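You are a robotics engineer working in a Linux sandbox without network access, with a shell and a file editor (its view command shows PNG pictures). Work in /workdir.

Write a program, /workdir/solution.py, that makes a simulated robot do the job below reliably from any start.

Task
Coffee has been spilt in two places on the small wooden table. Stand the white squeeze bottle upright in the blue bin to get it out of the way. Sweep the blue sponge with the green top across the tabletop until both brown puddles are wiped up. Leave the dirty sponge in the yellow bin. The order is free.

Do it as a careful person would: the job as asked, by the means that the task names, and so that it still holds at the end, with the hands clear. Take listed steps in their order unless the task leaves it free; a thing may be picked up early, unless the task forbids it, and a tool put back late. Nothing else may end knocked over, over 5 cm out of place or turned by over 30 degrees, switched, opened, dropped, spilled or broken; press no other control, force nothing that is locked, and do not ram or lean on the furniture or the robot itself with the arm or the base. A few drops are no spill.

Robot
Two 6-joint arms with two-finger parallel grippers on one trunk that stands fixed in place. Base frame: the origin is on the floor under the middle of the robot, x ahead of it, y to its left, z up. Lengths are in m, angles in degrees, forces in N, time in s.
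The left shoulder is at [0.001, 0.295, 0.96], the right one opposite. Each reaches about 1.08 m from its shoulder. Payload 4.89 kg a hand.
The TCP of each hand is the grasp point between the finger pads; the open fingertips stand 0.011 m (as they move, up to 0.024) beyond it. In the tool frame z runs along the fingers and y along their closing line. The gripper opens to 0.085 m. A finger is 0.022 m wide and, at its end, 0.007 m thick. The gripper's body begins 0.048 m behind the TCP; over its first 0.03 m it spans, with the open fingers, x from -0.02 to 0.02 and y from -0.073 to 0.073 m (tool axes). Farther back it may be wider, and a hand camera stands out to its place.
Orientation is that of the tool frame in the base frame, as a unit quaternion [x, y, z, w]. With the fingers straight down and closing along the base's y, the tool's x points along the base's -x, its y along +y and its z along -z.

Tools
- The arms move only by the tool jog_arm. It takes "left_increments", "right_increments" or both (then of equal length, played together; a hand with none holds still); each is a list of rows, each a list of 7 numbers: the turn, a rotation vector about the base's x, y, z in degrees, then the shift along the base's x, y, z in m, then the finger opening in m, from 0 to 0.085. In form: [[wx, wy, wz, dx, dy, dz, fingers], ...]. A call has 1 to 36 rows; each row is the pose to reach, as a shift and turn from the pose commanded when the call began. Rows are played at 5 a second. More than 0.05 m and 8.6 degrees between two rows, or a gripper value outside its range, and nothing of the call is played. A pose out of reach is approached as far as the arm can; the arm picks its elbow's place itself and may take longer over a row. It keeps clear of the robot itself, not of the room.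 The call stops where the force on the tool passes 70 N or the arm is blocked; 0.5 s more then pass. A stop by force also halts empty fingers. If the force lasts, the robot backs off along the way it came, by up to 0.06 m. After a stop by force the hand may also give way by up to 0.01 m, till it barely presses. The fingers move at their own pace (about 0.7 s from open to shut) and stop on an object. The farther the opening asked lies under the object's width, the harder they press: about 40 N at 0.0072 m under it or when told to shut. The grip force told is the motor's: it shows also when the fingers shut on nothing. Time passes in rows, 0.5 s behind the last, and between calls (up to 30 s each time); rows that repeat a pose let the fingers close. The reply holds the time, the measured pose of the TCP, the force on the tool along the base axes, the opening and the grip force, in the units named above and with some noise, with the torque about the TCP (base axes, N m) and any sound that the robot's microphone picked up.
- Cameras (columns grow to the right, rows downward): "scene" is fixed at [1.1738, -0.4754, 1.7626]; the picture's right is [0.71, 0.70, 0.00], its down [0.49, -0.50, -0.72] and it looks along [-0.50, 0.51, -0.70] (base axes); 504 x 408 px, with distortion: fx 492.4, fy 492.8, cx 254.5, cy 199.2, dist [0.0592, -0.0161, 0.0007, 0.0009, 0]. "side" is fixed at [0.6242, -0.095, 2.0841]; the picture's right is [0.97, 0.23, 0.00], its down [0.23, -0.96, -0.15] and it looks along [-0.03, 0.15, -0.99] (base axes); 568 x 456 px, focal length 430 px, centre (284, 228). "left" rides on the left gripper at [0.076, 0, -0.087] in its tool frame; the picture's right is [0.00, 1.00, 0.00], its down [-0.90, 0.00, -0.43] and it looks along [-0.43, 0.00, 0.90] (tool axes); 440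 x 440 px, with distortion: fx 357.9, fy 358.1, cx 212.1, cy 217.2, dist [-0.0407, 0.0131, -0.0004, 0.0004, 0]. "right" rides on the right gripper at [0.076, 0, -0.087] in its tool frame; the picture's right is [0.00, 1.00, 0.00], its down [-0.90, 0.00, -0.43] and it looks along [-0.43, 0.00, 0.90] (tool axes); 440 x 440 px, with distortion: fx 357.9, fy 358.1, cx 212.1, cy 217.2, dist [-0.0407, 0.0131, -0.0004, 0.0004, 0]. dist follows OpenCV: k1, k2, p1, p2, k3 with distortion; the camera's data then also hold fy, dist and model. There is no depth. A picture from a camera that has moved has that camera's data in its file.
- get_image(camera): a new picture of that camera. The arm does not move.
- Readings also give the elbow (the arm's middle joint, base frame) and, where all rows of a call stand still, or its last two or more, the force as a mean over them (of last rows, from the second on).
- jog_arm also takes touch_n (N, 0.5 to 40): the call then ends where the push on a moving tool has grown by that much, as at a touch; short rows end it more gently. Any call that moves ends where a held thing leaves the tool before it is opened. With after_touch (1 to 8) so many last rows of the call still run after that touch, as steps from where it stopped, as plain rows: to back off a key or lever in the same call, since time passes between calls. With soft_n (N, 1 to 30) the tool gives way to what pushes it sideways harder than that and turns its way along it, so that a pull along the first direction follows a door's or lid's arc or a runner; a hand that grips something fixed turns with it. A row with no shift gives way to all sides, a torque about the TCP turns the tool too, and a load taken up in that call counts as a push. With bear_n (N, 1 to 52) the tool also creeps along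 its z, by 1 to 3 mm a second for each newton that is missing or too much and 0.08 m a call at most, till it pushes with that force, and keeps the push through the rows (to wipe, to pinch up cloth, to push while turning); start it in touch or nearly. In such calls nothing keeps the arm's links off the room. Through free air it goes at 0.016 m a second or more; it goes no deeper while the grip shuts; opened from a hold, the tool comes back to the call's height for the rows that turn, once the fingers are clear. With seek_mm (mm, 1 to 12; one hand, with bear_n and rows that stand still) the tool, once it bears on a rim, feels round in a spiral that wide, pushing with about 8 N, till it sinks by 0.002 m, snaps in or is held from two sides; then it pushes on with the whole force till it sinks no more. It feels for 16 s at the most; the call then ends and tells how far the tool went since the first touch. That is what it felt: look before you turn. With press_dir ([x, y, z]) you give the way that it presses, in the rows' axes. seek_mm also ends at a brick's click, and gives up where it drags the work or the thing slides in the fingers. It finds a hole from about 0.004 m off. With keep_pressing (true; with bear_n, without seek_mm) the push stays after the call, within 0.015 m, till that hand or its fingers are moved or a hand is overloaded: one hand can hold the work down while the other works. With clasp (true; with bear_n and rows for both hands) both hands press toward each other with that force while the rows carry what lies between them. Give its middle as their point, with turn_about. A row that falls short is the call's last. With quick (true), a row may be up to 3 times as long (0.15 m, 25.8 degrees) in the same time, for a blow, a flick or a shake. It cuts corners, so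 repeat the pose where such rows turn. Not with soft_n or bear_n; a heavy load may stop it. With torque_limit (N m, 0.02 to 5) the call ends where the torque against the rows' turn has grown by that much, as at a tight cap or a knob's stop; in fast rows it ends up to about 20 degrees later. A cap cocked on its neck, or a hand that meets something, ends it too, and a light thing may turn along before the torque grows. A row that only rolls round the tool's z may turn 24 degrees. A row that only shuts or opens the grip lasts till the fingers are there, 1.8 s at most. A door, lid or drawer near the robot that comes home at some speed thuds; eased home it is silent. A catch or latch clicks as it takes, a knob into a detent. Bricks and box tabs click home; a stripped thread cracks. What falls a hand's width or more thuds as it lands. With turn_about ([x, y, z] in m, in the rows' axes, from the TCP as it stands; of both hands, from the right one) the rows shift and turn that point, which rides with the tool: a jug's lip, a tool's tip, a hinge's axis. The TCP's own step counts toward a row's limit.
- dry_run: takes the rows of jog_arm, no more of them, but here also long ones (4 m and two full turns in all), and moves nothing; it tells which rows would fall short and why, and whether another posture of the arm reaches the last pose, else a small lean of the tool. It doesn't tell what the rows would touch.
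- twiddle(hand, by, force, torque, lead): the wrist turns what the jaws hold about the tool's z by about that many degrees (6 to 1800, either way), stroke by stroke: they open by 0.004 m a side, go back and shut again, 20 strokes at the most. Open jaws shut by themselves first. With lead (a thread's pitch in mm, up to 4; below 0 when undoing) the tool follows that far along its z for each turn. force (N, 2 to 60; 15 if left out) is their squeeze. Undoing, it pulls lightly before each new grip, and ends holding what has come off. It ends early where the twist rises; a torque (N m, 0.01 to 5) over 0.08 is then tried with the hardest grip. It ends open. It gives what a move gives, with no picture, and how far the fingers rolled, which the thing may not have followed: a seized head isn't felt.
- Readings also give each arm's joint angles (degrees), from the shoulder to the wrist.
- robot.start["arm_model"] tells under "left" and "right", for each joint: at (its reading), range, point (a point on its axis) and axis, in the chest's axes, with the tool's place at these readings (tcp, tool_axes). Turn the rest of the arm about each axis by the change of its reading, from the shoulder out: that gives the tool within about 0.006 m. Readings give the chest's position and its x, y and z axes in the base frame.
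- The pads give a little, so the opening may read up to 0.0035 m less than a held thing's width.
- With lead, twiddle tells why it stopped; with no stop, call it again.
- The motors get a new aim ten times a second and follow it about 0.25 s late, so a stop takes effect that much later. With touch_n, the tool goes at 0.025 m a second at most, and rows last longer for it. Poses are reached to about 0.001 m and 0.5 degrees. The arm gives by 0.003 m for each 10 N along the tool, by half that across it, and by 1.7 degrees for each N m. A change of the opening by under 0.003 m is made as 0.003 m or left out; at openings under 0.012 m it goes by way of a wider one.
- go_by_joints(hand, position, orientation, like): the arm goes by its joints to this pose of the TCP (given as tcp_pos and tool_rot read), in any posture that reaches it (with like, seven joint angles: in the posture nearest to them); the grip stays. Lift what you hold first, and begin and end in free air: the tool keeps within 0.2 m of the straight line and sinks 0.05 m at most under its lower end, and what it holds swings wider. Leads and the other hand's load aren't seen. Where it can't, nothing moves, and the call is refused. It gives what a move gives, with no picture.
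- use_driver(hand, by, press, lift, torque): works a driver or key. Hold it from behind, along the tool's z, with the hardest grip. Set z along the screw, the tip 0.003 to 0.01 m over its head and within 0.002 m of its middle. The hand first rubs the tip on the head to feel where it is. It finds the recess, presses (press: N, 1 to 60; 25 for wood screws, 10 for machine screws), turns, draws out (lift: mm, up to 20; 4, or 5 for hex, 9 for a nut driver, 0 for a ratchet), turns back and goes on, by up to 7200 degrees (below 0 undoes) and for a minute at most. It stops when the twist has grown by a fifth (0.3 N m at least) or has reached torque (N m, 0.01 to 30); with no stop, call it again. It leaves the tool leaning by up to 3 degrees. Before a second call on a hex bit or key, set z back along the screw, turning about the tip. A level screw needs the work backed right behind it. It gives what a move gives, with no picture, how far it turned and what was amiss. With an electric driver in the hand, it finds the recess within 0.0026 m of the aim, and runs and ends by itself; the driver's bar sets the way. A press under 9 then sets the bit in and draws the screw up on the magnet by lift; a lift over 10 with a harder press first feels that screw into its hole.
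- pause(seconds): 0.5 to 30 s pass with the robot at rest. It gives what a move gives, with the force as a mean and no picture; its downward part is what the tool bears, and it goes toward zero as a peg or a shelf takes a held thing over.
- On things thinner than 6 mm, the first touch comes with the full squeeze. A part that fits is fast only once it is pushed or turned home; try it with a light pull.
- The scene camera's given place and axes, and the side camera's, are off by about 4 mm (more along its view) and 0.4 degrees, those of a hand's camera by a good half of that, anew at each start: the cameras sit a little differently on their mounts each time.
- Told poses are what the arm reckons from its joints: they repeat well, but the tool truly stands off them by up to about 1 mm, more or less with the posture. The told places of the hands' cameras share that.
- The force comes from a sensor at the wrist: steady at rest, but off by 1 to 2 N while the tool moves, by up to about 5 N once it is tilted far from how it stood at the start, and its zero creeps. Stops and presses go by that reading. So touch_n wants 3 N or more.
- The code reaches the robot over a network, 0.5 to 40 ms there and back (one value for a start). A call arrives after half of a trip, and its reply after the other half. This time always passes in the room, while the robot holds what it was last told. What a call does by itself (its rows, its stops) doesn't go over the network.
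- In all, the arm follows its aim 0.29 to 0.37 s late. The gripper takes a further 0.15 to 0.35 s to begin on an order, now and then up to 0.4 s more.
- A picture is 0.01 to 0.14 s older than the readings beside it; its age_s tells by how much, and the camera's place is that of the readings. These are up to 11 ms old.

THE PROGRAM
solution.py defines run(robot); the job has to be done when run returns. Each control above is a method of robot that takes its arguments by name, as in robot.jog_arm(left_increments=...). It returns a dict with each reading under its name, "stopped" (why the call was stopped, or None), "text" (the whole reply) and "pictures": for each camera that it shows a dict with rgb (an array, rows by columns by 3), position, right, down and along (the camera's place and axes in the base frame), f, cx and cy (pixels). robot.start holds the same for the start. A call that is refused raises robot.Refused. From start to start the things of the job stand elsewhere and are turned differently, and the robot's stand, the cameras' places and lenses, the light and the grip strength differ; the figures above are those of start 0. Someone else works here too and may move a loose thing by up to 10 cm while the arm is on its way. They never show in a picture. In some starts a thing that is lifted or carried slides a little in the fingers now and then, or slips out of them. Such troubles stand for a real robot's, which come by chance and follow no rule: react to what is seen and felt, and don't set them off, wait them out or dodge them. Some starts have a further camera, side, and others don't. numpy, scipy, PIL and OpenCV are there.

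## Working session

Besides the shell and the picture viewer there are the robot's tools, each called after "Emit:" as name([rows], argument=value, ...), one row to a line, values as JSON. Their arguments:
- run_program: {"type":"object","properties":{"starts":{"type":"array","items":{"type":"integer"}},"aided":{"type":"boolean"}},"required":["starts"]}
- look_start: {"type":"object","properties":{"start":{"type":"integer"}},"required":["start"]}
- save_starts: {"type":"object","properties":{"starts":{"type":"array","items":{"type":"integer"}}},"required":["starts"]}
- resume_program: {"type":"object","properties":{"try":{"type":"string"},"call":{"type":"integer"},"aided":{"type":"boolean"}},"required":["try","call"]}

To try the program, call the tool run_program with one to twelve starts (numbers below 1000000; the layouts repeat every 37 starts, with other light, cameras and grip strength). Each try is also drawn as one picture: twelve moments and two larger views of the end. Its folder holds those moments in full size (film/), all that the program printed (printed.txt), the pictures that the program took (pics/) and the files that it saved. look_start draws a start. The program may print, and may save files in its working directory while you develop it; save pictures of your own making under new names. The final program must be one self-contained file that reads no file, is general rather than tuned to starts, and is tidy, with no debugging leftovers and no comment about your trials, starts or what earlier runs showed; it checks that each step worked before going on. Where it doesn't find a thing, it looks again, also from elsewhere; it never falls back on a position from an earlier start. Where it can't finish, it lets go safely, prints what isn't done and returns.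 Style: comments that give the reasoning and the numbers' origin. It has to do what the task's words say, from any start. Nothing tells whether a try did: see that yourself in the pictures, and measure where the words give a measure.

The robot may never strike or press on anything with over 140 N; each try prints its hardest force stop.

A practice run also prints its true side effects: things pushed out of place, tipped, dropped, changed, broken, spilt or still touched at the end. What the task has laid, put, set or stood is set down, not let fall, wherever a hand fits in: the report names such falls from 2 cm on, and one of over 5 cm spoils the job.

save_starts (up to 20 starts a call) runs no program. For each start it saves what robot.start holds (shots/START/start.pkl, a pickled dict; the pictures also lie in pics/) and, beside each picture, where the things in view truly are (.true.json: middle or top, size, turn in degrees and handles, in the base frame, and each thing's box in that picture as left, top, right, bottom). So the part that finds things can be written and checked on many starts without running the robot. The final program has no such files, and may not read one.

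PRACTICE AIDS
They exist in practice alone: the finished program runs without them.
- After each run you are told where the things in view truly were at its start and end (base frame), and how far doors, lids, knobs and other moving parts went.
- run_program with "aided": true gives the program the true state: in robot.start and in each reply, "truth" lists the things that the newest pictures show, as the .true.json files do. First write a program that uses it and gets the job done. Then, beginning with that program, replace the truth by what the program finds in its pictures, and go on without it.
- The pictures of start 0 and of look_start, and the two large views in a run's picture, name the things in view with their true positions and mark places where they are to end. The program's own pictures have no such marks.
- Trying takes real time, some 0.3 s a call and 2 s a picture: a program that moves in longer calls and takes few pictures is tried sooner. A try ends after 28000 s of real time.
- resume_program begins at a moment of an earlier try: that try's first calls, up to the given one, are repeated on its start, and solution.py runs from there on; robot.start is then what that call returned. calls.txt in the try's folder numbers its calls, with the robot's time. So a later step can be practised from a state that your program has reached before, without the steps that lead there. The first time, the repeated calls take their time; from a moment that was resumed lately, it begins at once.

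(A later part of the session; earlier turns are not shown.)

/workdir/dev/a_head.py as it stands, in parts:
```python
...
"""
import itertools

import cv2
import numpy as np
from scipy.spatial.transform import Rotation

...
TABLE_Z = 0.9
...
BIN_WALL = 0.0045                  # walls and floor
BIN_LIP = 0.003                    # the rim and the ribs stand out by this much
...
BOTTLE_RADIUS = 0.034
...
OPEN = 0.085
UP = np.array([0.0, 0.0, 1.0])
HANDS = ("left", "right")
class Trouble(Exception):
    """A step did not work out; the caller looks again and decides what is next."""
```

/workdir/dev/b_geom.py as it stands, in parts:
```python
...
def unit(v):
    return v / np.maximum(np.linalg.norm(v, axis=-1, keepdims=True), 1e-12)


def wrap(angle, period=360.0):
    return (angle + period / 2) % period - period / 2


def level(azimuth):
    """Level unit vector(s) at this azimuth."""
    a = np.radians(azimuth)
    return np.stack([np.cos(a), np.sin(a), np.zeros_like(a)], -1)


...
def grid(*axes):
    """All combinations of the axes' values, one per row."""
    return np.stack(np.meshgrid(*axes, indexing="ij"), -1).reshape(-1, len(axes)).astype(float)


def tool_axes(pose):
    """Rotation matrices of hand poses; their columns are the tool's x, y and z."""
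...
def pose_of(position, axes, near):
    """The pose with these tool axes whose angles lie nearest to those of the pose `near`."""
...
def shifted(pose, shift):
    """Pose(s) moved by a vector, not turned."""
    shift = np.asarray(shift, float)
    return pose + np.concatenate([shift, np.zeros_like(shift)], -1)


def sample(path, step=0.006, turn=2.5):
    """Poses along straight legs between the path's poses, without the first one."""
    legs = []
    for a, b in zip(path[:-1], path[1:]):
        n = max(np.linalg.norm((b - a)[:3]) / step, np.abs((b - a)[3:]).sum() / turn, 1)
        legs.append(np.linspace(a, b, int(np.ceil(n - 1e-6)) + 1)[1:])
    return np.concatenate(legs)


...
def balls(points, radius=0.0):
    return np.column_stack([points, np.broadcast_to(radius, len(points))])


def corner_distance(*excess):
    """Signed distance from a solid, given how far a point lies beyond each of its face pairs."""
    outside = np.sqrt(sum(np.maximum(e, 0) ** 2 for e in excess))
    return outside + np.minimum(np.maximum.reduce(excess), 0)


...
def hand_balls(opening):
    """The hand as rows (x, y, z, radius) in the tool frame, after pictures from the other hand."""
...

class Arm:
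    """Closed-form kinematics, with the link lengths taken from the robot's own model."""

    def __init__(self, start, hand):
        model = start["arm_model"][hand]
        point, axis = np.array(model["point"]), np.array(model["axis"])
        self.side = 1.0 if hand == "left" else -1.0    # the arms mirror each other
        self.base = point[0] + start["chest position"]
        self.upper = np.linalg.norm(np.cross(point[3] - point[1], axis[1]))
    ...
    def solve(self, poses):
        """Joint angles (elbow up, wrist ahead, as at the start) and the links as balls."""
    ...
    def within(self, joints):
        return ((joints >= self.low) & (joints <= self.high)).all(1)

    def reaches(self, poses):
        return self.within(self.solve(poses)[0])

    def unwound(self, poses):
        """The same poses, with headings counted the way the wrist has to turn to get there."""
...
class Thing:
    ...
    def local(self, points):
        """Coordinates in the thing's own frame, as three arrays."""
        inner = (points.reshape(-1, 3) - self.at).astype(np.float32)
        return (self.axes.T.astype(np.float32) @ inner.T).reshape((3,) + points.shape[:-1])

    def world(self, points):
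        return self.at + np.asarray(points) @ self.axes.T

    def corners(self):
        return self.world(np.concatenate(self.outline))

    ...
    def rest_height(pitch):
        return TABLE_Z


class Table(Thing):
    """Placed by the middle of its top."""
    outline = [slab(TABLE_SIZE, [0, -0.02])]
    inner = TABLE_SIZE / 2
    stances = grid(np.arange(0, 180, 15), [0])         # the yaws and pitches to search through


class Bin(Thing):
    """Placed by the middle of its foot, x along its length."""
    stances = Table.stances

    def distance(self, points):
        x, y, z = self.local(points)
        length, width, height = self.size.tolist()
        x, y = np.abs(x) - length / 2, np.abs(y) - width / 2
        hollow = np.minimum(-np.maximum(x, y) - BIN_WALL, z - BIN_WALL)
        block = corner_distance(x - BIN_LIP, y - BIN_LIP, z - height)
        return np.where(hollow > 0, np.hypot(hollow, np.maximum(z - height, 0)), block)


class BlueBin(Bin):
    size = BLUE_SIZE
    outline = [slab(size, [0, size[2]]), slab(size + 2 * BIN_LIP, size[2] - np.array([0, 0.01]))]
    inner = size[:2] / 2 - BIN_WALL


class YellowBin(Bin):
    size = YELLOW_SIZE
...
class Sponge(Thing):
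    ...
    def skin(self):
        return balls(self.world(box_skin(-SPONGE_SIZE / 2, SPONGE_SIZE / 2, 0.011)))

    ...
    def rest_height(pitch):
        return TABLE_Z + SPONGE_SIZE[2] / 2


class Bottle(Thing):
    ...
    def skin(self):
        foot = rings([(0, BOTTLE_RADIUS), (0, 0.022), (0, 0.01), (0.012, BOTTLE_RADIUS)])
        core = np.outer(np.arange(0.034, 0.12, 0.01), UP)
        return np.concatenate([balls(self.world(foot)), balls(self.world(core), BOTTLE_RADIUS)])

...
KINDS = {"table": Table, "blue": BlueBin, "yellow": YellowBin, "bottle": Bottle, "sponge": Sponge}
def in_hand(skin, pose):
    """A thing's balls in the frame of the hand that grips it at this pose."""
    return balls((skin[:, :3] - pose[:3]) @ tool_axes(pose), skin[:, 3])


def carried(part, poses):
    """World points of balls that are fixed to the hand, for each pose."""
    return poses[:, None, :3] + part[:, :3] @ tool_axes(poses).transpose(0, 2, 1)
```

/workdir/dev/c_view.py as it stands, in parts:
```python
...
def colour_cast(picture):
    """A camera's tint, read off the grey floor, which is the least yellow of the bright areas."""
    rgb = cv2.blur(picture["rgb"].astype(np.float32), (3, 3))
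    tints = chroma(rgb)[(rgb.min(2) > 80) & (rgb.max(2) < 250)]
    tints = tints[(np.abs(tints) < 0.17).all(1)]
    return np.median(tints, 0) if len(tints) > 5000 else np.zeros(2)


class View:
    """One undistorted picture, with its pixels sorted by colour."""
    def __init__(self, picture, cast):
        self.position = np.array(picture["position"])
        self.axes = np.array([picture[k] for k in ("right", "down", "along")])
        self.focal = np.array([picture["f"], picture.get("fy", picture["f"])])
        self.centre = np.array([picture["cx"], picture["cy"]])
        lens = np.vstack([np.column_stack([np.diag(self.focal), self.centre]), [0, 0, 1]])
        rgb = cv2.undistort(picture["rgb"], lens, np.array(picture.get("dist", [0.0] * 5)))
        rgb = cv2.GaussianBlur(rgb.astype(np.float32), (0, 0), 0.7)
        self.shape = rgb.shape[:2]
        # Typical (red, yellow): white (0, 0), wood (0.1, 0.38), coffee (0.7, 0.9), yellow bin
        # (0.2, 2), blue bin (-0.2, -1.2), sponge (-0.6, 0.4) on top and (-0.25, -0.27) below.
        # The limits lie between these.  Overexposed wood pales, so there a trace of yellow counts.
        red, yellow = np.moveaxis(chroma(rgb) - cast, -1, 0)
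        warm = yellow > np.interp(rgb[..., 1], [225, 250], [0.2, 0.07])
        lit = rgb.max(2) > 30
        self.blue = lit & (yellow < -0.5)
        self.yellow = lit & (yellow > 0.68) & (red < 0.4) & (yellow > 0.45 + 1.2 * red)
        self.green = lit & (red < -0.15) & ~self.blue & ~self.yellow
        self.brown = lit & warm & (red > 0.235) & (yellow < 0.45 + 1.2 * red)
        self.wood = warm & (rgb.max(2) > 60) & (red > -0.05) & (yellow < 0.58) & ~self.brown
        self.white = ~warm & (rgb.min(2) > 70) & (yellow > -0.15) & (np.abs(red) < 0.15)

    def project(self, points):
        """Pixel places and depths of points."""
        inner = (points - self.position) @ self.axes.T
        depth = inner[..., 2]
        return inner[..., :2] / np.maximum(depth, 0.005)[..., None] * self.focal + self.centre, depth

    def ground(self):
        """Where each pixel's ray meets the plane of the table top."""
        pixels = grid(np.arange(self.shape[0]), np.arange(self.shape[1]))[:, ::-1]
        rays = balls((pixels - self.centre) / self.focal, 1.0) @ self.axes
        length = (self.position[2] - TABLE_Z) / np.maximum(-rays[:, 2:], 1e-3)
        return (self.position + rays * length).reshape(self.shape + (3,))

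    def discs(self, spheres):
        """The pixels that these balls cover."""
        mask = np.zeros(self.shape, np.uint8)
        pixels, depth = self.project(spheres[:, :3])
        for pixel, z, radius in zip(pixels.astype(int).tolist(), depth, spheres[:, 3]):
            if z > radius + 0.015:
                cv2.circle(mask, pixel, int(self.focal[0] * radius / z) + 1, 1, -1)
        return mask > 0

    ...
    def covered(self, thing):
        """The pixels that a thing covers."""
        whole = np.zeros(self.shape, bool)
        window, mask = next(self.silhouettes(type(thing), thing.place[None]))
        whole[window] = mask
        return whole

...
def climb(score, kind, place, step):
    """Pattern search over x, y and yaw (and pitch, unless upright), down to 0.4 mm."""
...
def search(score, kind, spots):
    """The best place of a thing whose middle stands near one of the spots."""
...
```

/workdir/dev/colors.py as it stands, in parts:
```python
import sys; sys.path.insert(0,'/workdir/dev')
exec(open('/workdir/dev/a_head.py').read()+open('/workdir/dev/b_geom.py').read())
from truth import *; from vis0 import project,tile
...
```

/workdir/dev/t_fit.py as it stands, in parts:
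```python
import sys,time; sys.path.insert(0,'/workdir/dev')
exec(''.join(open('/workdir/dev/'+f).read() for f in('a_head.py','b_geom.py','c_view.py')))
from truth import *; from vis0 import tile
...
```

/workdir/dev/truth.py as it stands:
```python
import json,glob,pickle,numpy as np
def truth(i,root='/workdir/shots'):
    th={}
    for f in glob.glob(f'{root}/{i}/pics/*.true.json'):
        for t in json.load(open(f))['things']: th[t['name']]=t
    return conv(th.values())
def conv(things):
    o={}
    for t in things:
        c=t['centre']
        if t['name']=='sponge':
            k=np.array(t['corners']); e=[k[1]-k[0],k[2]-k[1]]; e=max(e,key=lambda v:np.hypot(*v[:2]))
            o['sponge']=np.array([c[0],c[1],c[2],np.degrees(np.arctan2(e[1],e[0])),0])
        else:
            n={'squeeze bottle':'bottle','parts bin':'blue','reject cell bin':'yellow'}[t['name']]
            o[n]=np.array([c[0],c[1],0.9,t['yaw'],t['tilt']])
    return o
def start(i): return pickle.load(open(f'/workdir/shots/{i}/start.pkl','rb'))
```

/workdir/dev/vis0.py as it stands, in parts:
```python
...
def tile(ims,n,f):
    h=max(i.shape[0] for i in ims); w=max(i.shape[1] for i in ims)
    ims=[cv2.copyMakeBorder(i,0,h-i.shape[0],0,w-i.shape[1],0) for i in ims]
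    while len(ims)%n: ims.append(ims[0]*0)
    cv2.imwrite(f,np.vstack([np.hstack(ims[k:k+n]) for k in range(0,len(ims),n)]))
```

View /workdir/dev/v.png

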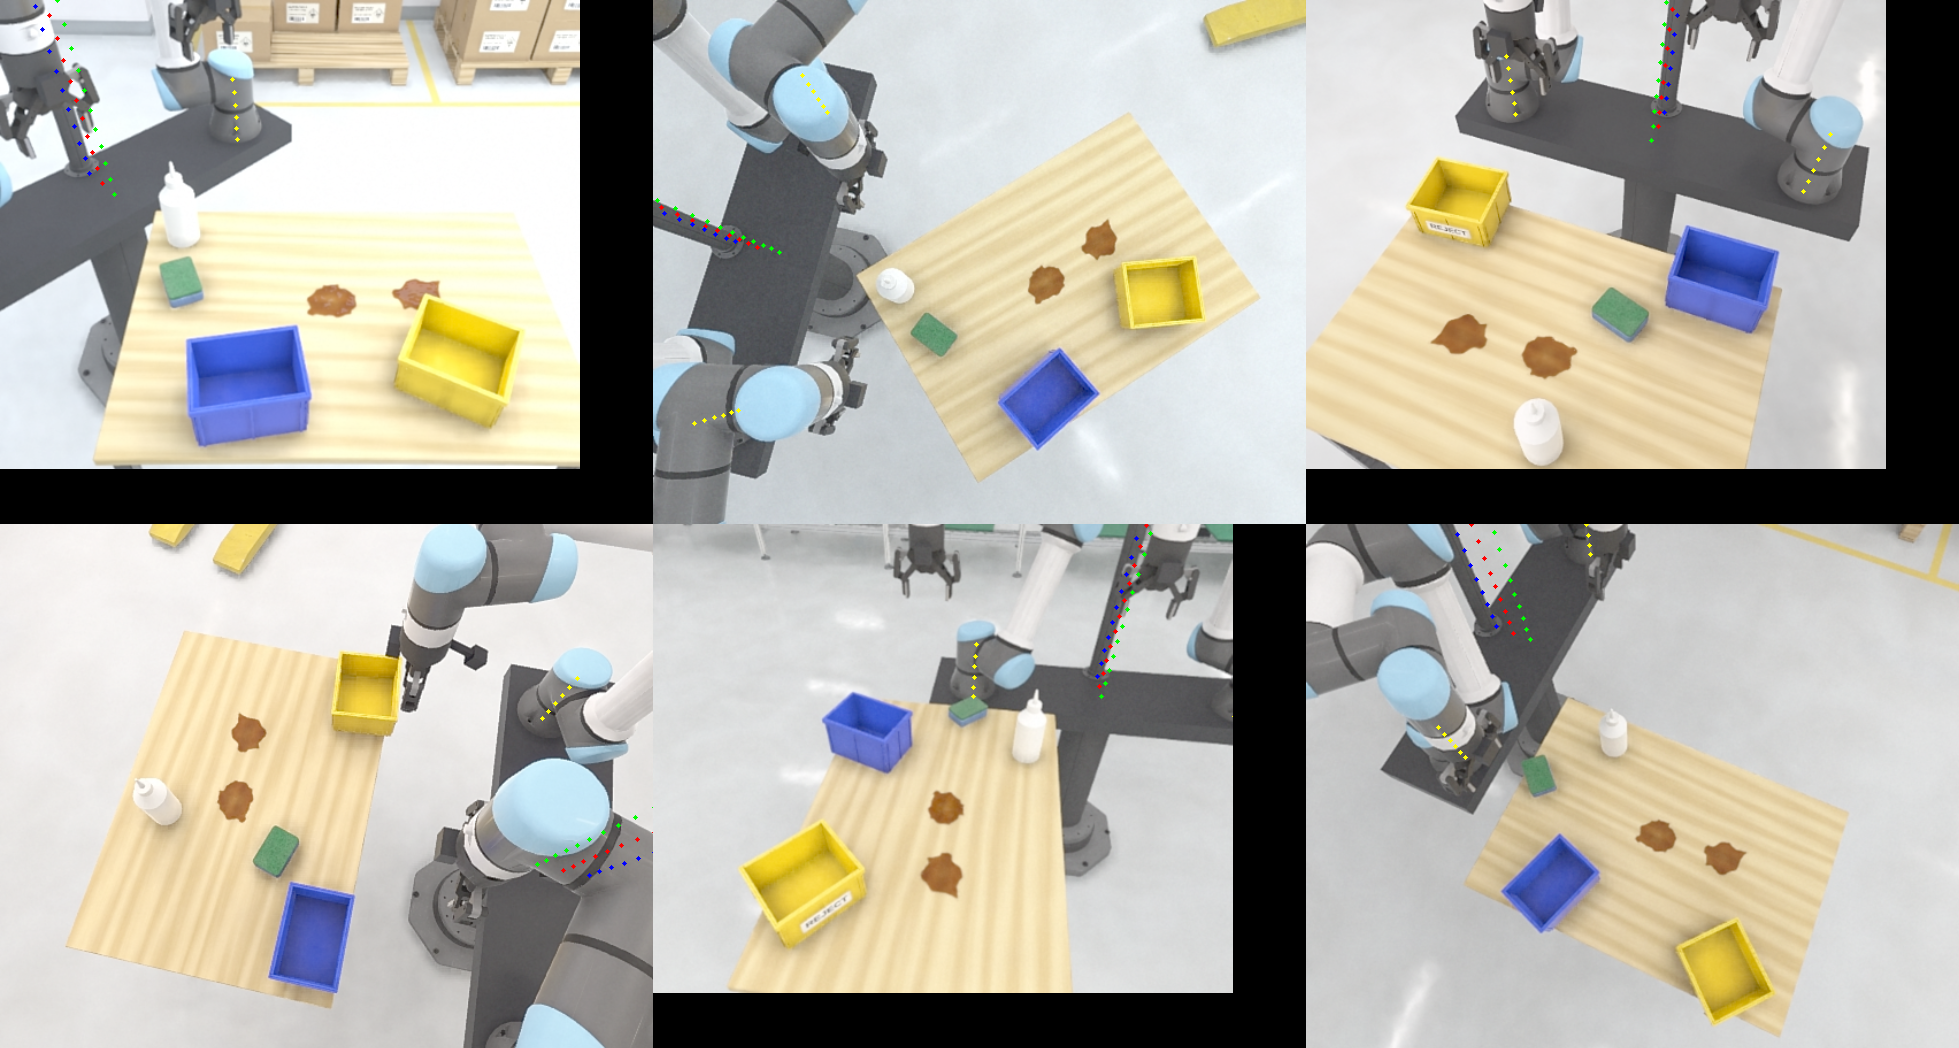

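```bash
cd /workdir/dev && python3 - <<'EOF'
s=open('b_geom.py').read()
s=s.replace('''    stances = grid(np.arange(0, 180, 15), [0])         # the yaws and pitches to search through

''','''    stances = grid(np.arange(0, 180, 15), [0])         # the yaws and pitches to search through

    def distance(self, points):
        x, y, z = self.local(points)
        return corner_distance(np.abs(x) - float(self.inner[0]), np.abs(y) - float(self.inner[1]), z)

''')
s=s.replace('''        return np.where(hollow > 0, np.hypot(hollow, np.maximum(z - height, 0)), block)

''','''        return np.where(hollow > 0, np.hypot(hollow, np.maximum(z - height, 0)), block)

    def lift_for(self, points, radii, margin):
        """How far each set of balls has to rise to keep a margin from the rim and the floor."""
        room, reach = self.room(points), radii + margin
        over_wall = (room < reach) & (room > -BIN_WALL - BIN_LIP - reach)
        ground = TABLE_Z + np.where(over_wall, self.size[2], BIN_WALL)
        return (ground + reach - points[..., 2]).max(-1)

''')
s=s.replace('''def sample(path''','''def effort(a, b):
    """How far apart two poses are, in m; 400 degrees of turning count as much as a metre."""
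    return np.linalg.norm((b - a) * [1, 1, 1, 0.0025, 0.0025, 0.0025], axis=-1)


def sample(path''')
s+='''

class Grip(NamedTuple):
    """How a thing is taken: the hand's lean, and the TCP's place from the middle of its foot."""
    lean: float
    height: float
    back: float
    opening: float

    def poses(self, feet, headings):
        """Hand poses for each pair of a foot's place and a heading."""
        at = feet + self.height * UP - self.back * level(headings)
        return np.column_stack([at, headings, 0 * headings + self.lean, 0 * headings])

    def load(self, name):
        """The thing as balls in the frame of the hand that holds it."""
        pose = self.poses(TABLE_Z * UP, np.zeros(1))[0]
        kind = KINDS[name]
        return in_hand(kind([0, 0, kind.rest_height(0), 0, 0]).skin(), pose)
'''
open('b_geom.py','w').write(s)
s=open('a_head.py').read()
s=s.replace("import itertools\n","from typing import NamedTuple\n").replace("from scipy.spatial.transform import Rotation","from scipy import ndimage\nfrom scipy.sparse.csgraph import dijkstra\nfrom scipy.spatial.transform import Rotation")
open('a_head.py','w').write(s)
EOF
cat > d_world.py <<'EOF'


# ---------------------------------------------------------------------------------------- world

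CELL = 0.0025                      # pitch of the coffee map: two to three pixels of a close look
CLOSE = 0.5                        # only the hands' cameras come this near to the table


class World:
    """What the cameras have shown of the table, the things on it and the coffee."""

    def __init__(self, robot):
        self.robot = robot
        self.hands = [Hand(self, name) for name in HANDS]
        self.hands[0].other, self.hands[1].other = self.hands[::-1]
        pictures = robot.start["pictures"]
        self.casts = {camera: colour_cast(picture) for camera, picture in pictures.items()}
        self.things, self.bias = {}, {}
        self.take_in(pictures)

    def look(self, *hands):
        """Take pictures with the fixed cameras and those of the given hands, and take them in."""
        cameras = [c for c in self.casts if c not in HANDS] + [hand.name for hand in hands]
        self.take_in({c: self.robot.get_image(camera=c)["pictures"][c] for c in cameras})

    def take_in(self, pictures):
        self.views = {c: View(picture, self.casts[c]) for c, picture in pictures.items()}
        # The robot is grey with light blue caps: it could pass for the bottle or the sponge.
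        robot = np.concatenate([hand.shadow() for hand in self.hands])
        for view in self.views.values():
            view.rule_out(view.discs(robot))
        if "table" not in self.things:
            self.locate("table", grid(np.arange(0.3, 1.1, 0.08), np.arange(-0.64, 0.65, 0.08)))
            if "table" not in self.things:
                return
            self.lay_out_map()
        held = [hand.load for hand in self.hands]
        for name in ("blue", "yellow", "bottle", "sponge"):
            if name not in held:
                self.locate(name, self.cells[::12, ::12].reshape(-1, 3))
        for view in self.views.values():
            self.map_coffee(view)

    def evidence(self, view, name):
        """Per pixel: 1 for the thing's colour, -1 for what lies behind it, 0 for what may hide it."""
        if name == "table":
            signs = 1.0 * (view.wood | view.brown) - view.white
        elif name == "bottle":                         # as white as the floor: only its backdrop tells
            backdrop = view.room(self.things["table"]) > 0.012
            if "blue" in self.things:
                backdrop |= ndimage.binary_erosion(view.covered(self.things["blue"]), iterations=3)
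            signs = 1.0 * (view.white & backdrop) - view.wood
        else:
            floor = view.white & (view.room(self.things["table"]) < 0)
            if "bottle" in self.things:
                floor &= ~view.covered(self.things["bottle"])
            colour = {"blue": view.blue, "yellow": view.yellow, "sponge": view.green}[name]
            signs = 1.0 * colour - (view.wood | floor)
        # The blur centres an outline that is a pixel too large or too small.
        return cv2.GaussianBlur(signs.astype(np.float32), (0, 0), 1.2)

    def locate(self, name, spots):
        """Fit a thing to the newest views; forget it if it is plainly gone and nowhere else."""
        kind, known = KINDS[name], self.things.get(name)
        signs = {camera: self.evidence(view, name) for camera, view in self.views.items()}

        def total(camera, image, places):
            return self.views[camera].total(image, kind, places + self.bias.get((camera, name), 0))

        def score(places):
            # Seen from one side, a bottle that lies along the line of sight looks like a standing
            # one, so it has to fit clearly better.
            return (sum(total(camera, image, places) for camera, image in signs.items())
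                    * np.where(places[:, 4] == 0, 1, 0.85))

        def shown(place):
            """Per camera, the share of the thing that shows; and the share that speaks against."""
            shares, pro, contra = {}, 1e-6, 0
            for camera, view in self.views.items():
                yes, no = (total(camera, 1.0 * (s * signs[camera] > 0.4), place[None])[0]
                           for s in (1, -1))
                shares[camera] = yes / view.area(kind(place))
                pro, contra = pro + yes, contra + no
            return shares, contra / (pro + contra)

        def fits(place):
            shares, against = shown(place)
            return max(shares.values()) > 0.2 and against < 0.1

        place = climb(score, kind, known.place, 0.004)[1] if known else None
        if not known or not fits(place) or max(shown(place)[0].values()) < 0.7:
            found = search(score, kind, spots)
            if not known or (fits(found) and score(found[None]) > 1.1 * score(place[None])):
                place = found
        if not fits(place):
            if known and shown(known.place)[1] > 0.4:
                del self.things[name]
            return
        close = any(share > 0.55 and np.linalg.norm(self.views[camera].position - place[:3]) < CLOSE
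                    for camera, share in shown(place)[0].items())
        if known and not close and score(known.place[None]) > 0.95 * score(place[None]):
            return                                     # unmoved: keep what a better view gave
        self.things[name] = kind(place)
        if close or not known:
            # A fixed camera is up to 15 mm off, but always by the same amount.  Noted here, that
            # lets it follow the thing later, when the hand is full.
            for camera, share in shown(place)[0].items():
                if camera not in HANDS and share > 0.6:
                    view, image = self.views[camera], signs[camera]
                    own = climb(lambda places: view.total(image, kind, places), kind, place, 0.004)
                    self.bias[camera, name] = (own[1] - place) * [1, 1, 0, 1, 0]

    def lay_out_map(self):
        axes = [np.arange(-half, half, CELL) for half in Table.inner]
        self.cells = self.things["table"].world(grid(*axes, [0])).reshape(*map(len, axes), 3)
        self.coffee = np.zeros(self.cells.shape[:2], bool)
        self.seen_from = np.full(self.cells.shape[:2], np.inf)

    def map_coffee(self, view):
        """Each cell of the table top keeps the verdict of the nearest view that showed it."""
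        hidden = view.yellow.copy()                    # its shaded edges can look brown
        for name, thing in self.things.items():
            if name != "table":
                hidden |= view.covered(thing)
        bare = (view.wood | view.brown) & ~ndimage.binary_dilation(hidden, iterations=3)
        pixels = view.project(self.cells)[0].astype(np.float32)
        verdict = cv2.remap(bare * (1 + view.brown).astype(np.uint8), pixels, None, cv2.INTER_NEAREST)
        distance = np.linalg.norm(self.cells - view.position, axis=-1)
        better = (verdict > 0) & (distance < self.seen_from)
        self.coffee[better], self.seen_from[better] = verdict[better] == 2, distance[better]

    def uncovered(self):
        """The cells that no thing stands on."""
        return np.all([thing.distance(self.cells) > 0.004
                       for name, thing in self.things.items() if name != "table"], axis=0)
EOF
python3 - <<'EOF'
s=open('/workdir/dev/c_view.py').read()
a=s.index('    def ground(self):'); b=s.index('    def discs')
s=s[:a]+'''    def room(self, table):
        """How far inside the table's edge each pixel's ray meets the plane of its top."""
        if self.ground is None:
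            pixels = grid(np.arange(self.shape[0]), np.arange(self.shape[1]))[:, ::-1]
            rays = balls((pixels - self.centre) / self.focal, 1.0) @ self.axes
            length = (self.position[2] - TABLE_Z) / np.maximum(-rays[:, 2:], 1e-3)
            self.ground = (self.position + rays * length).reshape(self.shape + (3,))
        return table.room(self.ground)

    def rule_out(self, mask):
        self.white &= ~mask
        self.green &= ~(mask & self.bluish)

    def area(self, thing):
        """How many pixels a thing would cover if the picture had no edge."""
        pixels = self.project(thing.corners())[0].astype(np.float32)
        return cv2.contourArea(cv2.convexHull(pixels)) + 1

'''+s[b:]
s=s.replace("""        self.white = ~warm & (rgb.min(2) > 70) & (yellow > -0.15) & (np.abs(red) < 0.15)
""","""        self.white = ~warm & (rgb.min(2) > 70) & (yellow > -0.15) & (np.abs(red) < 0.15)
        self.bluish = yellow < 0.1
        self.ground = None
""")
open('/workdir/dev/c_view.py','w').write(s)
EOF
cat > e_hand.py <<'EOF'


# ----------------------------------------------------------------------------------------- hand

MAST = balls(np.outer(np.arange(0.8, 1.7, 0.05), UP) - [0.08, 0, 0], 0.04)    # between the arms
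BULK = np.array([[0, 0, -0.05, 0.085], [0.08, 0, -0.098, 0.03], [0, 0, -0.15, 0.05]])  # the hand
FREE = 0.015                       # the gap kept in fast moves, which cut corners a little
TIGHT = 0.004                      # the gap kept in slow ones: twice the error of a close look
CARRY = 0.03                       # from this low, a thing that slips just settles on the table
STANDOFF = 0.12                    # from here the hand's camera has all of a thing in view


class Hand:
    """One arm with its gripper and camera.  While one hand works, the other one is parked."""

    def __init__(self, world, name):
        start = world.robot.start
        self.world, self.name, self.arm = world, name, Arm(start, name)
        self.pose = np.array([0, 0, 0, 180.0, 0, 0])
        self.read(start)
        self.set_state(OPEN)
        picture, axes = start["pictures"][name], tool_axes(self.pose)
        self.eye = (picture["position"] - self.pose[:3]) @ axes
        self.eye_axes = np.array([picture[k] for k in ("right", "down", "along")]) @ axes
        self.field = 0.92 * picture["cx"] / picture["f"]       # tangent of half the view angle
        self.parking = np.array([0.36, 0.47 * self.arm.side, 1.28, 180, 0, 0])
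        self.column = balls(self.arm.base - np.outer([0, 0.06, 0.12, 0.18], UP), 0.075)
        self.parked_bulk = self.bulk(self.parking)
        self.dice = np.random.default_rng(0)

    def read(self, reply):
        self.reading = {key[len(self.name) + 1:]: value for key, value in reply.items()
                        if key.startswith(self.name + "_")}
        axes = Rotation.from_quat(self.reading["tool_rot"]).as_matrix()
        self.pose = pose_of(self.reading["tcp_pos"], axes, self.pose)

    def set_state(self, opening, load=None, grip=None):
        self.opening, self.load, self.grip = opening, load, grip
        self.body = grip.body(load) if load else hand_balls(opening)

    # -- the solid model

    def bulk(self, pose):
        """The whole arm in a few large balls."""
        _, links, radii = self.arm.solve(pose[None])
        return np.concatenate([balls(links[0], radii), self.column,
                               balls(carried(BULK, pose[None])[0], BULK[:, 3])])

    def shadow(self):
        """Balls that cover arm, hand and load in a picture, with room for a camera's error."""
        arm = np.delete(self.bulk(self.pose), np.s_[-len(BULK):], 0)
        hand = balls(carried(self.body, self.pose[None])[0], self.body[:, 3])
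        return np.concatenate([arm + [0, 0, 0, 0.015], hand + [0, 0, 0, 0.006]])

    def gaps(self, poses, body=None, skip=()):
        """Per pose, the least gap from arm, hand or load to anything else; -1 if out of reach."""
        body = self.body if body is None else body
        joints, links, radii = self.arm.solve(poses)
        gaps = np.where(self.arm.within(joints), 0.05, -1.0)
        live = np.flatnonzero(gaps > 0)
        # The robot itself: forearm and hand against the mast, the arm's own foot and the other
        # arm, and the hand against its own upper arm.  Its own guard would bend the path.
        hand = carried(BULK, poses[live])
        outer = np.concatenate([links[live, UPPER_ARM_BALLS:], hand], 1)
        outer_radii = np.concatenate([radii[UPPER_ARM_BALLS:], BULK[:, 3]])
        fixed = np.concatenate([MAST, self.column, self.other.parked_bulk])
        for a, a_radii, b, b_radii in (
                (outer, outer_radii, fixed[None, :, :3], fixed[:, 3]),
                (hand, BULK[:, 3], links[live, :UPPER_ARM_BALLS], radii[:UPPER_ARM_BALLS])):
            squares = ((a ** 2).sum(2)[:, :, None] + (b ** 2).sum(2)[:, None]
                       - 2 * a @ b.transpose(0, 2, 1))
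            apart = np.sqrt(np.abs(squares)) - a_radii[:, None] - b_radii
            gaps[live] = np.minimum(gaps[live], apart.min((1, 2), initial=1) - 0.01)
        points = np.concatenate([carried(body, poses[live]), links[live]], 1)
        radii = np.concatenate([body[:, 3], radii])
        for name, thing in self.world.things.items():
            if name not in skip:
                near = (thing.distance(points[:, ::5]) - radii[::5]).min(1, initial=1) < 0.08
                gap = (thing.distance(points[near]) - radii).min(1, initial=1)
                gaps[live[near]] = np.minimum(gaps[live[near]], gap)
        return gaps

    def leg_gaps(self, starts, ends, body=None, skip=(), steps=16):
        """The least gap along each of several short, straight legs."""
        gaps = np.minimum(self.gaps(starts, body, skip), self.gaps(ends, body, skip))
        live = gaps > 0
        between = np.linspace(starts[live], ends[live], steps + 1, axis=1)[:, 1:-1]
        inner = self.gaps(between.reshape(-1, 6), body, skip).reshape(-1, steps - 1)
        gaps[live] = np.minimum(gaps[live], inner.min(1))
        return gaps

    # -- moving

    def jog(self, poses, **options):
        """Play the poses as rows; returns why the robot stopped early, if it did."""
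        turns = Rotation.from_matrix(tool_axes(poses) @ tool_axes(self.pose).T)
        rows = np.column_stack([turns.as_rotvec(degrees=True), poses[:, :3] - self.pose[:3],
                                np.full(len(poses), self.opening)])
        try:
            reply = self.world.robot.jog_arm(**{self.name + "_increments": rows.tolist()}, **options)
        except self.world.robot.Refused as refusal:
            raise Trouble(f"a move was refused: {refusal}") from refusal
        # Of the many ways to write the angles read back, take that of the nearest row.
        axes = Rotation.from_quat(reply[self.name + "_tool_rot"]).as_matrix()
        self.pose = poses[np.abs(tool_axes(poses) - axes).sum((1, 2)).argmin()]
        self.read(reply)
        if reply["stopped"] and "left the tool" in reply["stopped"]:
            name = self.load
            self.set_state(self.opening)
            raise Trouble(f"the {name} slipped out of the {self.name} hand")
        return reply["stopped"]

    def follow(self, path, step=0.03):
        """Move along straight legs.  A repeated row at each corner keeps the arm from cutting it."""
        legs = [sample([a, b], step, 7) for a, b in zip([self.pose, *path], path)]
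        poses = np.concatenate([np.vstack([leg, leg[-1]]) for leg in legs])
        while len(poses):
            # A call takes 36 rows, and its rotation vectors must stay under half a turn.
            turned = np.abs(np.diff(poses[:36, 3:], axis=0)).sum(1).cumsum()
            count = 1 + np.count_nonzero(turned < 160)
            stopped, poses = self.jog(poses[:count]), poses[count:]
            if stopped:
                raise Trouble(f"the {self.name} arm was stopped: {stopped}")
        if effort(self.pose, path[-1]) > 0.012:
            raise Trouble(f"the {self.name} arm fell short of its goal")

    def feel_to(self, goal, force=3.5):
        """Creep toward a pose and tell whether something was touched on the way."""
        poses = sample([self.pose, goal], max(0.003, effort(self.pose, goal) / 30), 2)
        return bool(self.jog(poses, touch_n=force))

    def set_fingers(self, opening):
        self.opening = opening
        self.jog(np.tile(self.pose, (5, 1)))           # the fingers need up to 1.4 s

    def bearing(self):
        """The upward force on the tool, averaged at rest."""
        self.read(self.world.robot.pause(seconds=0.5))
        return self.reading.get("mean force", self.reading["ft_force"])[2]

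    def route(self, goal, low=False):
        """Straight legs to the goal, by a lazily checked road map over random poses.

        A low route keeps the goal's height and lean and stays over the table.
        """
        ends = np.array([self.pose, goal])
        vias = ends[0] + self.dice.random((400, 1)) * (goal - ends[0])
        vias += self.dice.normal(size=(400, 6)) * self.dice.random((400, 1)) * [.2, .2, 0, 50, 0, 0]
        if low:
            vias[:, [2, 4, 5]] = goal[[2, 4, 5]]
            vias = vias[self.world.things["table"].room(vias[:, :3]) > 0.04]
        else:
            vias[:, 2] += self.dice.random(400) * 0.25
            vias[:, 4:] *= self.dice.random((400, 1)) ** 0.5           # upright, a wrist turns freely
            exits = [shifted(end, length * way) for end in ends for length in (0.05, 0.12, 0.2)
                     for way in (UP, -tool_axes(end)[:, 2])]
            vias = np.vstack([exits, vias])
        nodes = np.vstack([ends, vias[self.gaps(vias) > FREE][:70]])
        end_gaps = self.gaps(ends)

        def passable(a, b):
            poses = sample([a, b], 0.012, 3)
            # An end may lie in a tight spot; the gap then has to widen away from it.
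            need = np.minimum(FREE, (end_gaps - 0.003 + 0.1 * effort(poses[:, None], ends)).min(1))
            return (self.gaps(poses) > np.maximum(need, -0.5)).all()

        costs = effort(nodes[:, None], nodes) + 0.03   # the 0.03 pays for each corner
        passed = set()
        for _ in range(250):
            lengths, after = dijkstra(costs, indices=1, return_predecessors=True)
            if np.isinf(lengths[0]):
                break
            chain = [0]
            while chain[-1] != 1:
                chain.append(after[chain[-1]])
            for a, b in zip(chain[:-1], chain[1:]):
                if (a, b) not in passed and not passable(nodes[a], nodes[b]):
                    costs[a, b] = costs[b, a] = np.inf
                    break
                passed.add((a, b))
            else:
                return nodes[chain[1:]]
        return None

    def go(self, goal, low=False):
        """Travel to a pose, if `low` then close to the table where there is such a way."""
        if goal is not self.parking:
            self.other.park()
        for tries_low in [True] * 2 * low + [False] * 3:
            path = self.route(goal, tries_low)
            if path is not None:
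                return self.follow(path)
        raise Trouble(f"the {self.name} arm has no free way to its goal")

    def park(self):
        if effort(self.pose, self.parking) > 0.02:
            self.go(self.parking)

    def back_off(self):
        """Leave a thing by the way with most room: back along the fingers, up, or in between."""
        ways = unit(np.outer([1, 1, 0], -tool_axes(self.pose)[:, 2]) + np.outer([0, 1, 1], UP))
        goals = shifted(self.pose, np.concatenate([ways * length for length in (0.11, 0.06, 0.03)]))
        gaps = self.leg_gaps(self.pose + 0.1 * (goals - self.pose), goals)
        best = (gaps + 0.1 * effort(self.pose, goals)).argmax()
        if gaps[best] > -1:
            self.follow([goals[best]], 0.012)

    # -- looking

    def look_at(self, targets, name=None):
        """Look at points from the free pose that shows most of them, steeply and from near by."""
        targets = targets[::len(targets) // 60 + 1]
        options = grid(np.arange(0, 360, 20), [-25, 0, 25, 45, 60], [0.27, 0.34, 0.42],
                       [-0.35, 0, 0.35], [-0.42, -0.2])        # last two: the place in the picture
        poses = np.column_stack([np.zeros((len(options), 3)), options[:, :2], 0 * options[:, 0]])
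        axes = tool_axes(poses)
        sight = (axes @ (unit(balls(options[:, 3:], 1.0)) @ self.eye_axes)[..., None])[..., 0]
        poses[:, :3] = targets.mean(0) - options[:, 2:3] * sight - axes @ self.eye
        free = self.gaps(poses) > 0.025
        if not free.any():
            raise Trouble(f"the {self.name} hand finds no place to look from")
        poses, axes, sight = self.arm.unwound(poses[free]), axes[free], sight[free]
        rays = targets - (poses[:, :3] + axes @ self.eye)[:, None]
        inner = rays @ axes @ self.eye_axes.T
        spots = inner[..., :2] / np.maximum(inner[..., 2:], 0.01)
        shown = (np.abs(spots) < self.field).all(-1)
        own = (self.body[:, :3] - self.eye) @ self.eye_axes.T
        own = own[own[:, 2] > 0.06]                    # the fingers and the load
        shown &= cKDTree(own[:, :2] / own[:, 2:]).query(spots)[0] > 0.08
        between = targets - rays * np.arange(0.04, 0.7, 0.04)[:, None, None, None]
        for other, thing in self.world.things.items():
            if other not in ("table", name):
                shown &= thing.distance(between).min(0) > 0.004
        merit = (shown.mean(1) - 0.3 * sight[:, 2] - 0.4 * options[free, 2]
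                 - 0.1 * effort(self.pose, poses))
        self.go(poses[merit.argmax()])
        self.world.look(self)

    # -- handling

    def approaches(self, name, grip):
        """Free ways to grip a thing: the standoffs, the grasp poses and how tight each way is."""
        thing = self.world.things[name]
        headings = np.arange(0, 360, 10.0) if name == "bottle" else thing.yaw + np.array([0, 180])
        grasps = self.arm.unwound(grip.poses(thing.foot(), headings))
        backward = -tool_axes(grasps)[..., 2]
        standoffs = np.concatenate([shifted(grasps, STANDOFF * unit(backward + steep * UP))
                                    for steep in (0, 1, 5)])
        grasps = np.tile(grasps, (3, 1))
        body = hand_balls(OPEN)
        gaps = self.leg_gaps(standoffs, grasps, body, skip=[name])
        free = ((gaps > TIGHT) & (self.gaps(grasps, body) > TIGHT)
                & self.arm.reaches(shifted(grasps, CARRY * UP)))
        straight = np.repeat([0, 0.03, 0.06], len(headings))
        return standoffs[free], grasps[free], (straight + 30 * np.maximum(FREE - gaps, 0))[free]

    def pick(self, name, grip, toward=None):
        """Grip a thing and lift it a little; `toward` is the pose that it is to be taken to."""
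        for looks in range(5):
            if name not in self.world.things:
                raise Trouble(f"the {name} is no longer where it was")
            standoffs, grasps, costs = self.approaches(name, grip)
            if not len(costs):
                raise Trouble(f"the {self.name} hand cannot get at the {name}")
            costs = costs + effort(self.pose, standoffs) * (1 if looks else 0.1)
            best = (costs + (0 if toward is None else effort(grasps, toward))).argmin()
            # Go on only if a look from here has just confirmed the place: it may have been moved.
            if looks and effort(self.pose, standoffs[best]) < 0.012:
                break
            self.go(standoffs[best])
            self.world.look(self)
        else:
            raise Trouble(f"the {name} does not keep still")
        standoff, grasp = standoffs[best], grasps[best]
        self.follow([standoff, (standoff + grasp) / 2], 0.02)
        if self.feel_to(grasp):
            raise Trouble(f"the fingers met something on their way to the {name}")
        self.set_fingers(grip.opening)
        if not self.squeezes():
            raise Trouble(f"the fingers shut without the {name}")
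        del self.world.things[name]
        self.set_state(grip.opening, name, grip)
        self.follow([shifted(grasp, CARRY * UP)], 0.01)

    def squeezes(self):
        """Fingers that reach the opening asked for with nothing between them feel no force."""
        return self.reading["grip_force"] > 2

    def set_down(self, goal, opening=OPEN):
        """Lower the load toward a pose until it rests on something, and let go."""
        if not self.feel_to(shifted(goal, -0.006 * UP)):
            raise Trouble(f"the {self.load} found nothing to rest on")
        self.let_go(opening)

    def let_go(self, opening=OPEN):
        """Open the fingers; the load is taken to be below them until a look says otherwise."""
        if self.load:
            kind = KINDS[self.load]
            x, y, _ = carried(self.grip.load(self.load), self.pose[None])[0].mean(0)
            self.world.things[self.load] = kind([x, y, kind.rest_height(0), self.pose[3], 0])
        self.set_state(opening)
        self.set_fingers(opening)
EOF
python3 - <<'EOF'
s=open('/workdir/dev/b_geom.py').read()
s=s.replace('''class Arm:''','''UPPER_ARM_BALLS = 11               # the first two tubes in Arm.solve


class Arm:''')
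s=s.replace('''    def corners(self):''','''    def foot(self):
        return np.array([*self.at[:2], TABLE_Z])

    def corners(self):''')
s+='''
    def body(self, name):
        """Hand and load together; the bottle keeps the fingers at its own width."""
        width = 2 * BOTTLE_RADIUS if name == "bottle" else self.opening
        return np.concatenate([hand_balls(width), self.load(name)])
'''
open('/workdir/dev/b_geom.py','w').write(s)
s=open('/workdir/dev/a_head.py').read()
s=s.replace("from scipy.spatial.transform","from scipy.spatial import cKDTree\nfrom scipy.spatial.transform")
open('/workdir/dev/a_head.py','w').write(s)
EOF
cat > x1.py <<'EOF'


def run(robot):
    import pickle
    w=World(robot); L,R=w.hands
    print({k:t.place.round(3).tolist() for k,t in w.things.items()})
    G=Grip(45,0.033,0.026,0.034)
    L.park(); R.park()
    h=[h for h in w.hands if len(h.approaches('sponge',G)[2])][0]
    lab,n=ndimage.label(w.coffee); c=[w.cells[lab==k].mean(0) for k in range(1,n+1) if (lab==k).sum()>150]
    c.sort(key=lambda p:p[0]); print(h.name,c)
    h.pick('sponge',G)
    print(h.pose.round(3),h.reading)
    t=[t for t in robot.get_image(camera='side')['truth'] if t['name']=='sponge'][0]; print(t)
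    H=h.pose[3]; f=level(H); s=level(H+90)
    def at(p): return G.poses(p,np.array([H]))[0]
    def dab(p,d,extra=0):
        h.go(shifted(at(p),.025*UP),low=True); f0=h.bearing()
        print('touch',h.feel_to(shifted(at(p),-.004*UP)),(h.pose[2]-.933).round(4),round(h.bearing()-f0,1))
        q=shifted(h.pose,-extra*UP)
        h.follow([q,shifted(q,d)],0.012); print('end',(h.pose[2]-.933).round(4),round(h.bearing()-f0,1),h.reading['ft_force'],h.reading['grip_force'])
        h.follow([shifted(h.pose,.025*UP)],.01)
        print('sponge foot from',p.round(4),'to',(p+d).round(4),'heading',H)
    # 1: nose stops at the puddle's middle
    dab(c[0]-.12*f,.073*f)
    w.seen_from[:]=np.inf
    h.look_at(w.cells[np.linalg.norm(w.cells-c[0],axis=-1)<.06])
    # 2: short rub on the second puddle, half over it sideways
    dab(c[1]+.032*s-.005*f,.012*f)
    h.look_at(w.cells[np.linalg.norm(w.cells-c[1],axis=-1)<.06])
    # 3: lane past the side of the first puddle
    dab(c[0]-.07*f+.04*s,.14*f)
    h.look_at(w.cells[np.linalg.norm(w.cells-c[0],axis=-1)<.06])
    t=[t for t in robot.get_image(camera='side')['truth'] if t['name']=='sponge'][0]; print(t,h.pose.round(3))
    pickle.dump((c,H),open('c.pkl','wb'))
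EOF
cat a_head.py b_geom.py c_view.py d_world.py e_hand.py x1.py > ../solution.py
cat > t_w.py <<'EOF'
import sys,time; sys.path.insert(0,'/workdir/dev')
exec(''.join(open('/workdir/dev/'+f).read() for f in('a_head.py','b_geom.py','c_view.py','d_world.py','e_hand.py')))
from truth import *
class R: pass
G=Grip(45,0.033,0.026,0.034)
for i in range(37):
    r=R(); r.start=start(i); T=truth(i); t=time.time()
    if len(sys.argv)>1: del r.start['pictures']['side']
    w=World(r); t=time.time()-t
    lab,n=ndimage.label(w.coffee); sz=np.bincount(lab.ravel())[1:]
    line=f'{i} {t:.1f}s'
    for k in T:
        if k not in w.things: line+=f' {k} LOST'; continue
        e=w.things[k].place-T[k]; line+=f' {k[:3]} {np.hypot(*e[:2])*1000:.0f}/{wrap(e[3],180) if k!="bottle" else e[4]:.0f}'
    P=w.cells[np.isin(lab,1+np.flatnonzero(sz>100))]
    print(line,sorted(sz)[::-1][:4],'gap',[int(1000*KINDS[k](T[k]).distance(P).min()) for k in('blue','yellow')],[len(h.approaches('sponge',G)[2]) for h in w.hands],flush=True)
EOF
python3 t_w.py | sed 's/np.int64//g'
```

```text
0 1.5s bot 1/0 blu 2/-1 spo 2/-2 yel 5/-1 [(955), (922)] gap [108, 35] [0, 3]
1 1.5s bot 1/0 blu 3/-0 spo 1/-0 yel 1/-0 [(970), (923)] gap [137, 102] [6, 6]Traceback (most recent call last):
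  File "/workdir/dev/t_w.py", line 16, in <module>
    print(line,sorted(sz)[::-1][:4],'gap',[int(1000*KINDS[k](T[k]).distance(P).min()) for k in('blue','yellow')],[len(h.approaches('sponge',G)[2]) for h in w.hands],flush=True)
                                                                                                                      ~~~~~~~~~~~~^^^^^^^^^^^^
  File "<string>", line 904, in approaches
KeyError: 'sponge'
```

```bash
cd /workdir/dev && wc -l ?_*.py && sed -i "s/for h in w.hands\],flush/for h in w.hands if 'sponge' in w.things],flush/" t_w.py && python3 t_w.py | sed 's/np.int64//g'
```

```text
   41 a_head.py
  350 b_geom.py
  135 c_view.py
  135 d_world.py
  302 e_hand.py
   40 t_fit.py
   17 t_ov.py
   13 t_pole.py
   22 t_vis.py
   16 t_w.py
 1071 total
0 1.7s bot 1/0 blu 2/-1 spo 2/-2 yel 5/-1 [(955), (922)] gap [108, 35] [0, 3]
1 1.6s bot 1/0 blu 3/-0 spo 1/-0 yel 1/-0 [(970), (923)] gap [137, 102] [6, 6]
2 1.4s bot 4/0 blu 6/-1 sponge LOST yel 3/1 [(907), (880)] gap [214, 61] []
3 1.3s bot 3/0 blu 2/0 spo 2/1 yel 1/-1 [(949), (915)] gap [30, 47] [2, 5]
4 1.4s bot 3/0 blu 2/-1 spo 2/1 yel 2/0 [(947), (917)] gap [49, 114] [0, 6]
5 1.4s bot 1/0 blu 3/-0 spo 4/1 yel 2/1 [(941), (890), (1)] gap [98, 117] [0, 3]
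6 1.3s bot 4/0 blu 2/-1 spo 2/1 yel 2/1 [(983), (896)] gap [91, 23] [3, 5]
7 1.4s bot 1/0 blu 2/-0 spo 3/-2 yel 4/-0 [(967), (943)] gap [50, 48] [0, 3]
8 1.3s bot 1/0 blu 2/-1 spo 1/-0 yel 2/-1 [(956), (934)] gap [124, 121] [4, 5]
9 1.5s bot 1/0 blu 2/0 spo 3/2 yel 1/0 [(946), (817)] gap [48, 29] [0, 6]
10 1.5s bot 3/0 blu 3/-0 spo 1/1 yel 3/1 [(947), (922)] gap [109, 95] [3, 6]
11 1.4s bot 3/0 blu 3/-0 spo 2/-1 yel 3/1 [(969), (873)] gap [93, 14] [3, 4]
12 1.8s bot 2/0 blu 3/-1 spo 2/-1 yel 5/-1 [(948), (856)] gap [21, 77] [2, 5]
13 1.5s bot 3/0 blu 4/1 spo 3/1 yel 4/0 [(973), (939)] gap [56, 36] [0, 3]
14 1.3s bot 3/0 blu 3/0 spo 2/2 yel 4/1 [(939), (918)] gap [212, 97] [5, 3]
15 1.4s bot 1/0 blu 2/-1 spo 2/-0 yel 3/-1 [(931), (890), (2), (1)] gap [118, 81] [3, 3]
16 1.4s bot 1/0 blu 1/-1 spo 1/1 yel 3/-0 [(951), (914)] gap [208, 81] [3, 0]
17 1.5s bot 0/0 blu 1/0 spo 1/1 yel 2/-0 [(920), (914)] gap [139, 96] [0, 6]
18 1.5s bot 2/0 blu 2/-0 spo 3/0 yel 5/-0 [(959), (935), (1)] gap [22, 71] [3, 0]
19 1.4s bot 1/0 blu 2/-0 spo 2/0 yel 2/0 [(935), (912), (1)] gap [106, 36] [0, 6]
20 1.4s bot 4/0 blu 6/1 spo 4/-1 yel 3/1 [(954), (912)] gap [100, 61] [3, 0]
21 1.4s bot 1/0 blu 2/-1 spo 1/-2 yel 5/1 [(959), (929)] gap [44, 109] [0, 3]
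22 1.5s bot 3/0 blu 6/0 spo 5/-1 yel 4/1 [(934), (916)] gap [78, 47] [0, 6]
23 1.5s bot 1/0 blu 2/0 spo 1/1 yel 2/1 [(1004), (910)] gap [96, 113] [3, 0]
24 1.6s bot 4/0 blu 4/-0 spo 6/-1 yel 3/-0 [(962), (925)] gap [52, 48] [1, 6]
25 1.6s bot 7/0 blu 3/-1 spo 3/-0 yel 8/1 [(944), (930)] gap [192, 157] [3, 3]
26 1.6s bottle LOST blu 2/-1 spo 1/-1 yel 5/-1 [(944), (903)] gap [206, 123] [3, 6]
27 1.6s bot 1/0 blu 3/0 spo 3/2 yel 1/1 [(880), (858)] gap [38, 82] [2, 2]
28 1.4s bot 1/0 blu 2/-0 spo 5/-1 yel 6/-1 [(925), (884)] gap [119, 103] [0, 2]
29 1.4s bot 1/0 blu 2/-1 spo 3/-0 yel 6/-0 [(940), (926)] gap [88, 50] [0, 3]
30 1.3s bot 3/0 blu 3/1 spo 2/1 yel 3/-0 [(931), (890)] gap [198, 107] [0, 0]
31 1.5s bot 3/0 blu 1/-1 spo 3/-1 yel 2/-0 [(955), (924)] gap [30, 46] [0, 6]
32 1.2s bot 3/0 blu 3/0 spo 3/1 yel 4/1 [(911), (877), (1)] gap [81, 100] [3, 6]
33 1.6s bot 3/0 blu 3/1 spo 5/1 yel 1/0 [(960), (912)] gap [42, 132] [3, 6]
34 1.4s bot 1/0 blu 2/1 spo 1/1 yel 1/-1 [(968), (934)] gap [173, 47] [3, 5]
35 1.4s bot 1/0 blu 2/-0 spo 1/1 yel 2/0 [(977), (910)] gap [197, 26] [0, 2]
36 1.5s bot 2/0 blu 2/-0 spo 1/-1 yel 2/-1 [(933), (904)] gap [150, 95] [6, 6]
```

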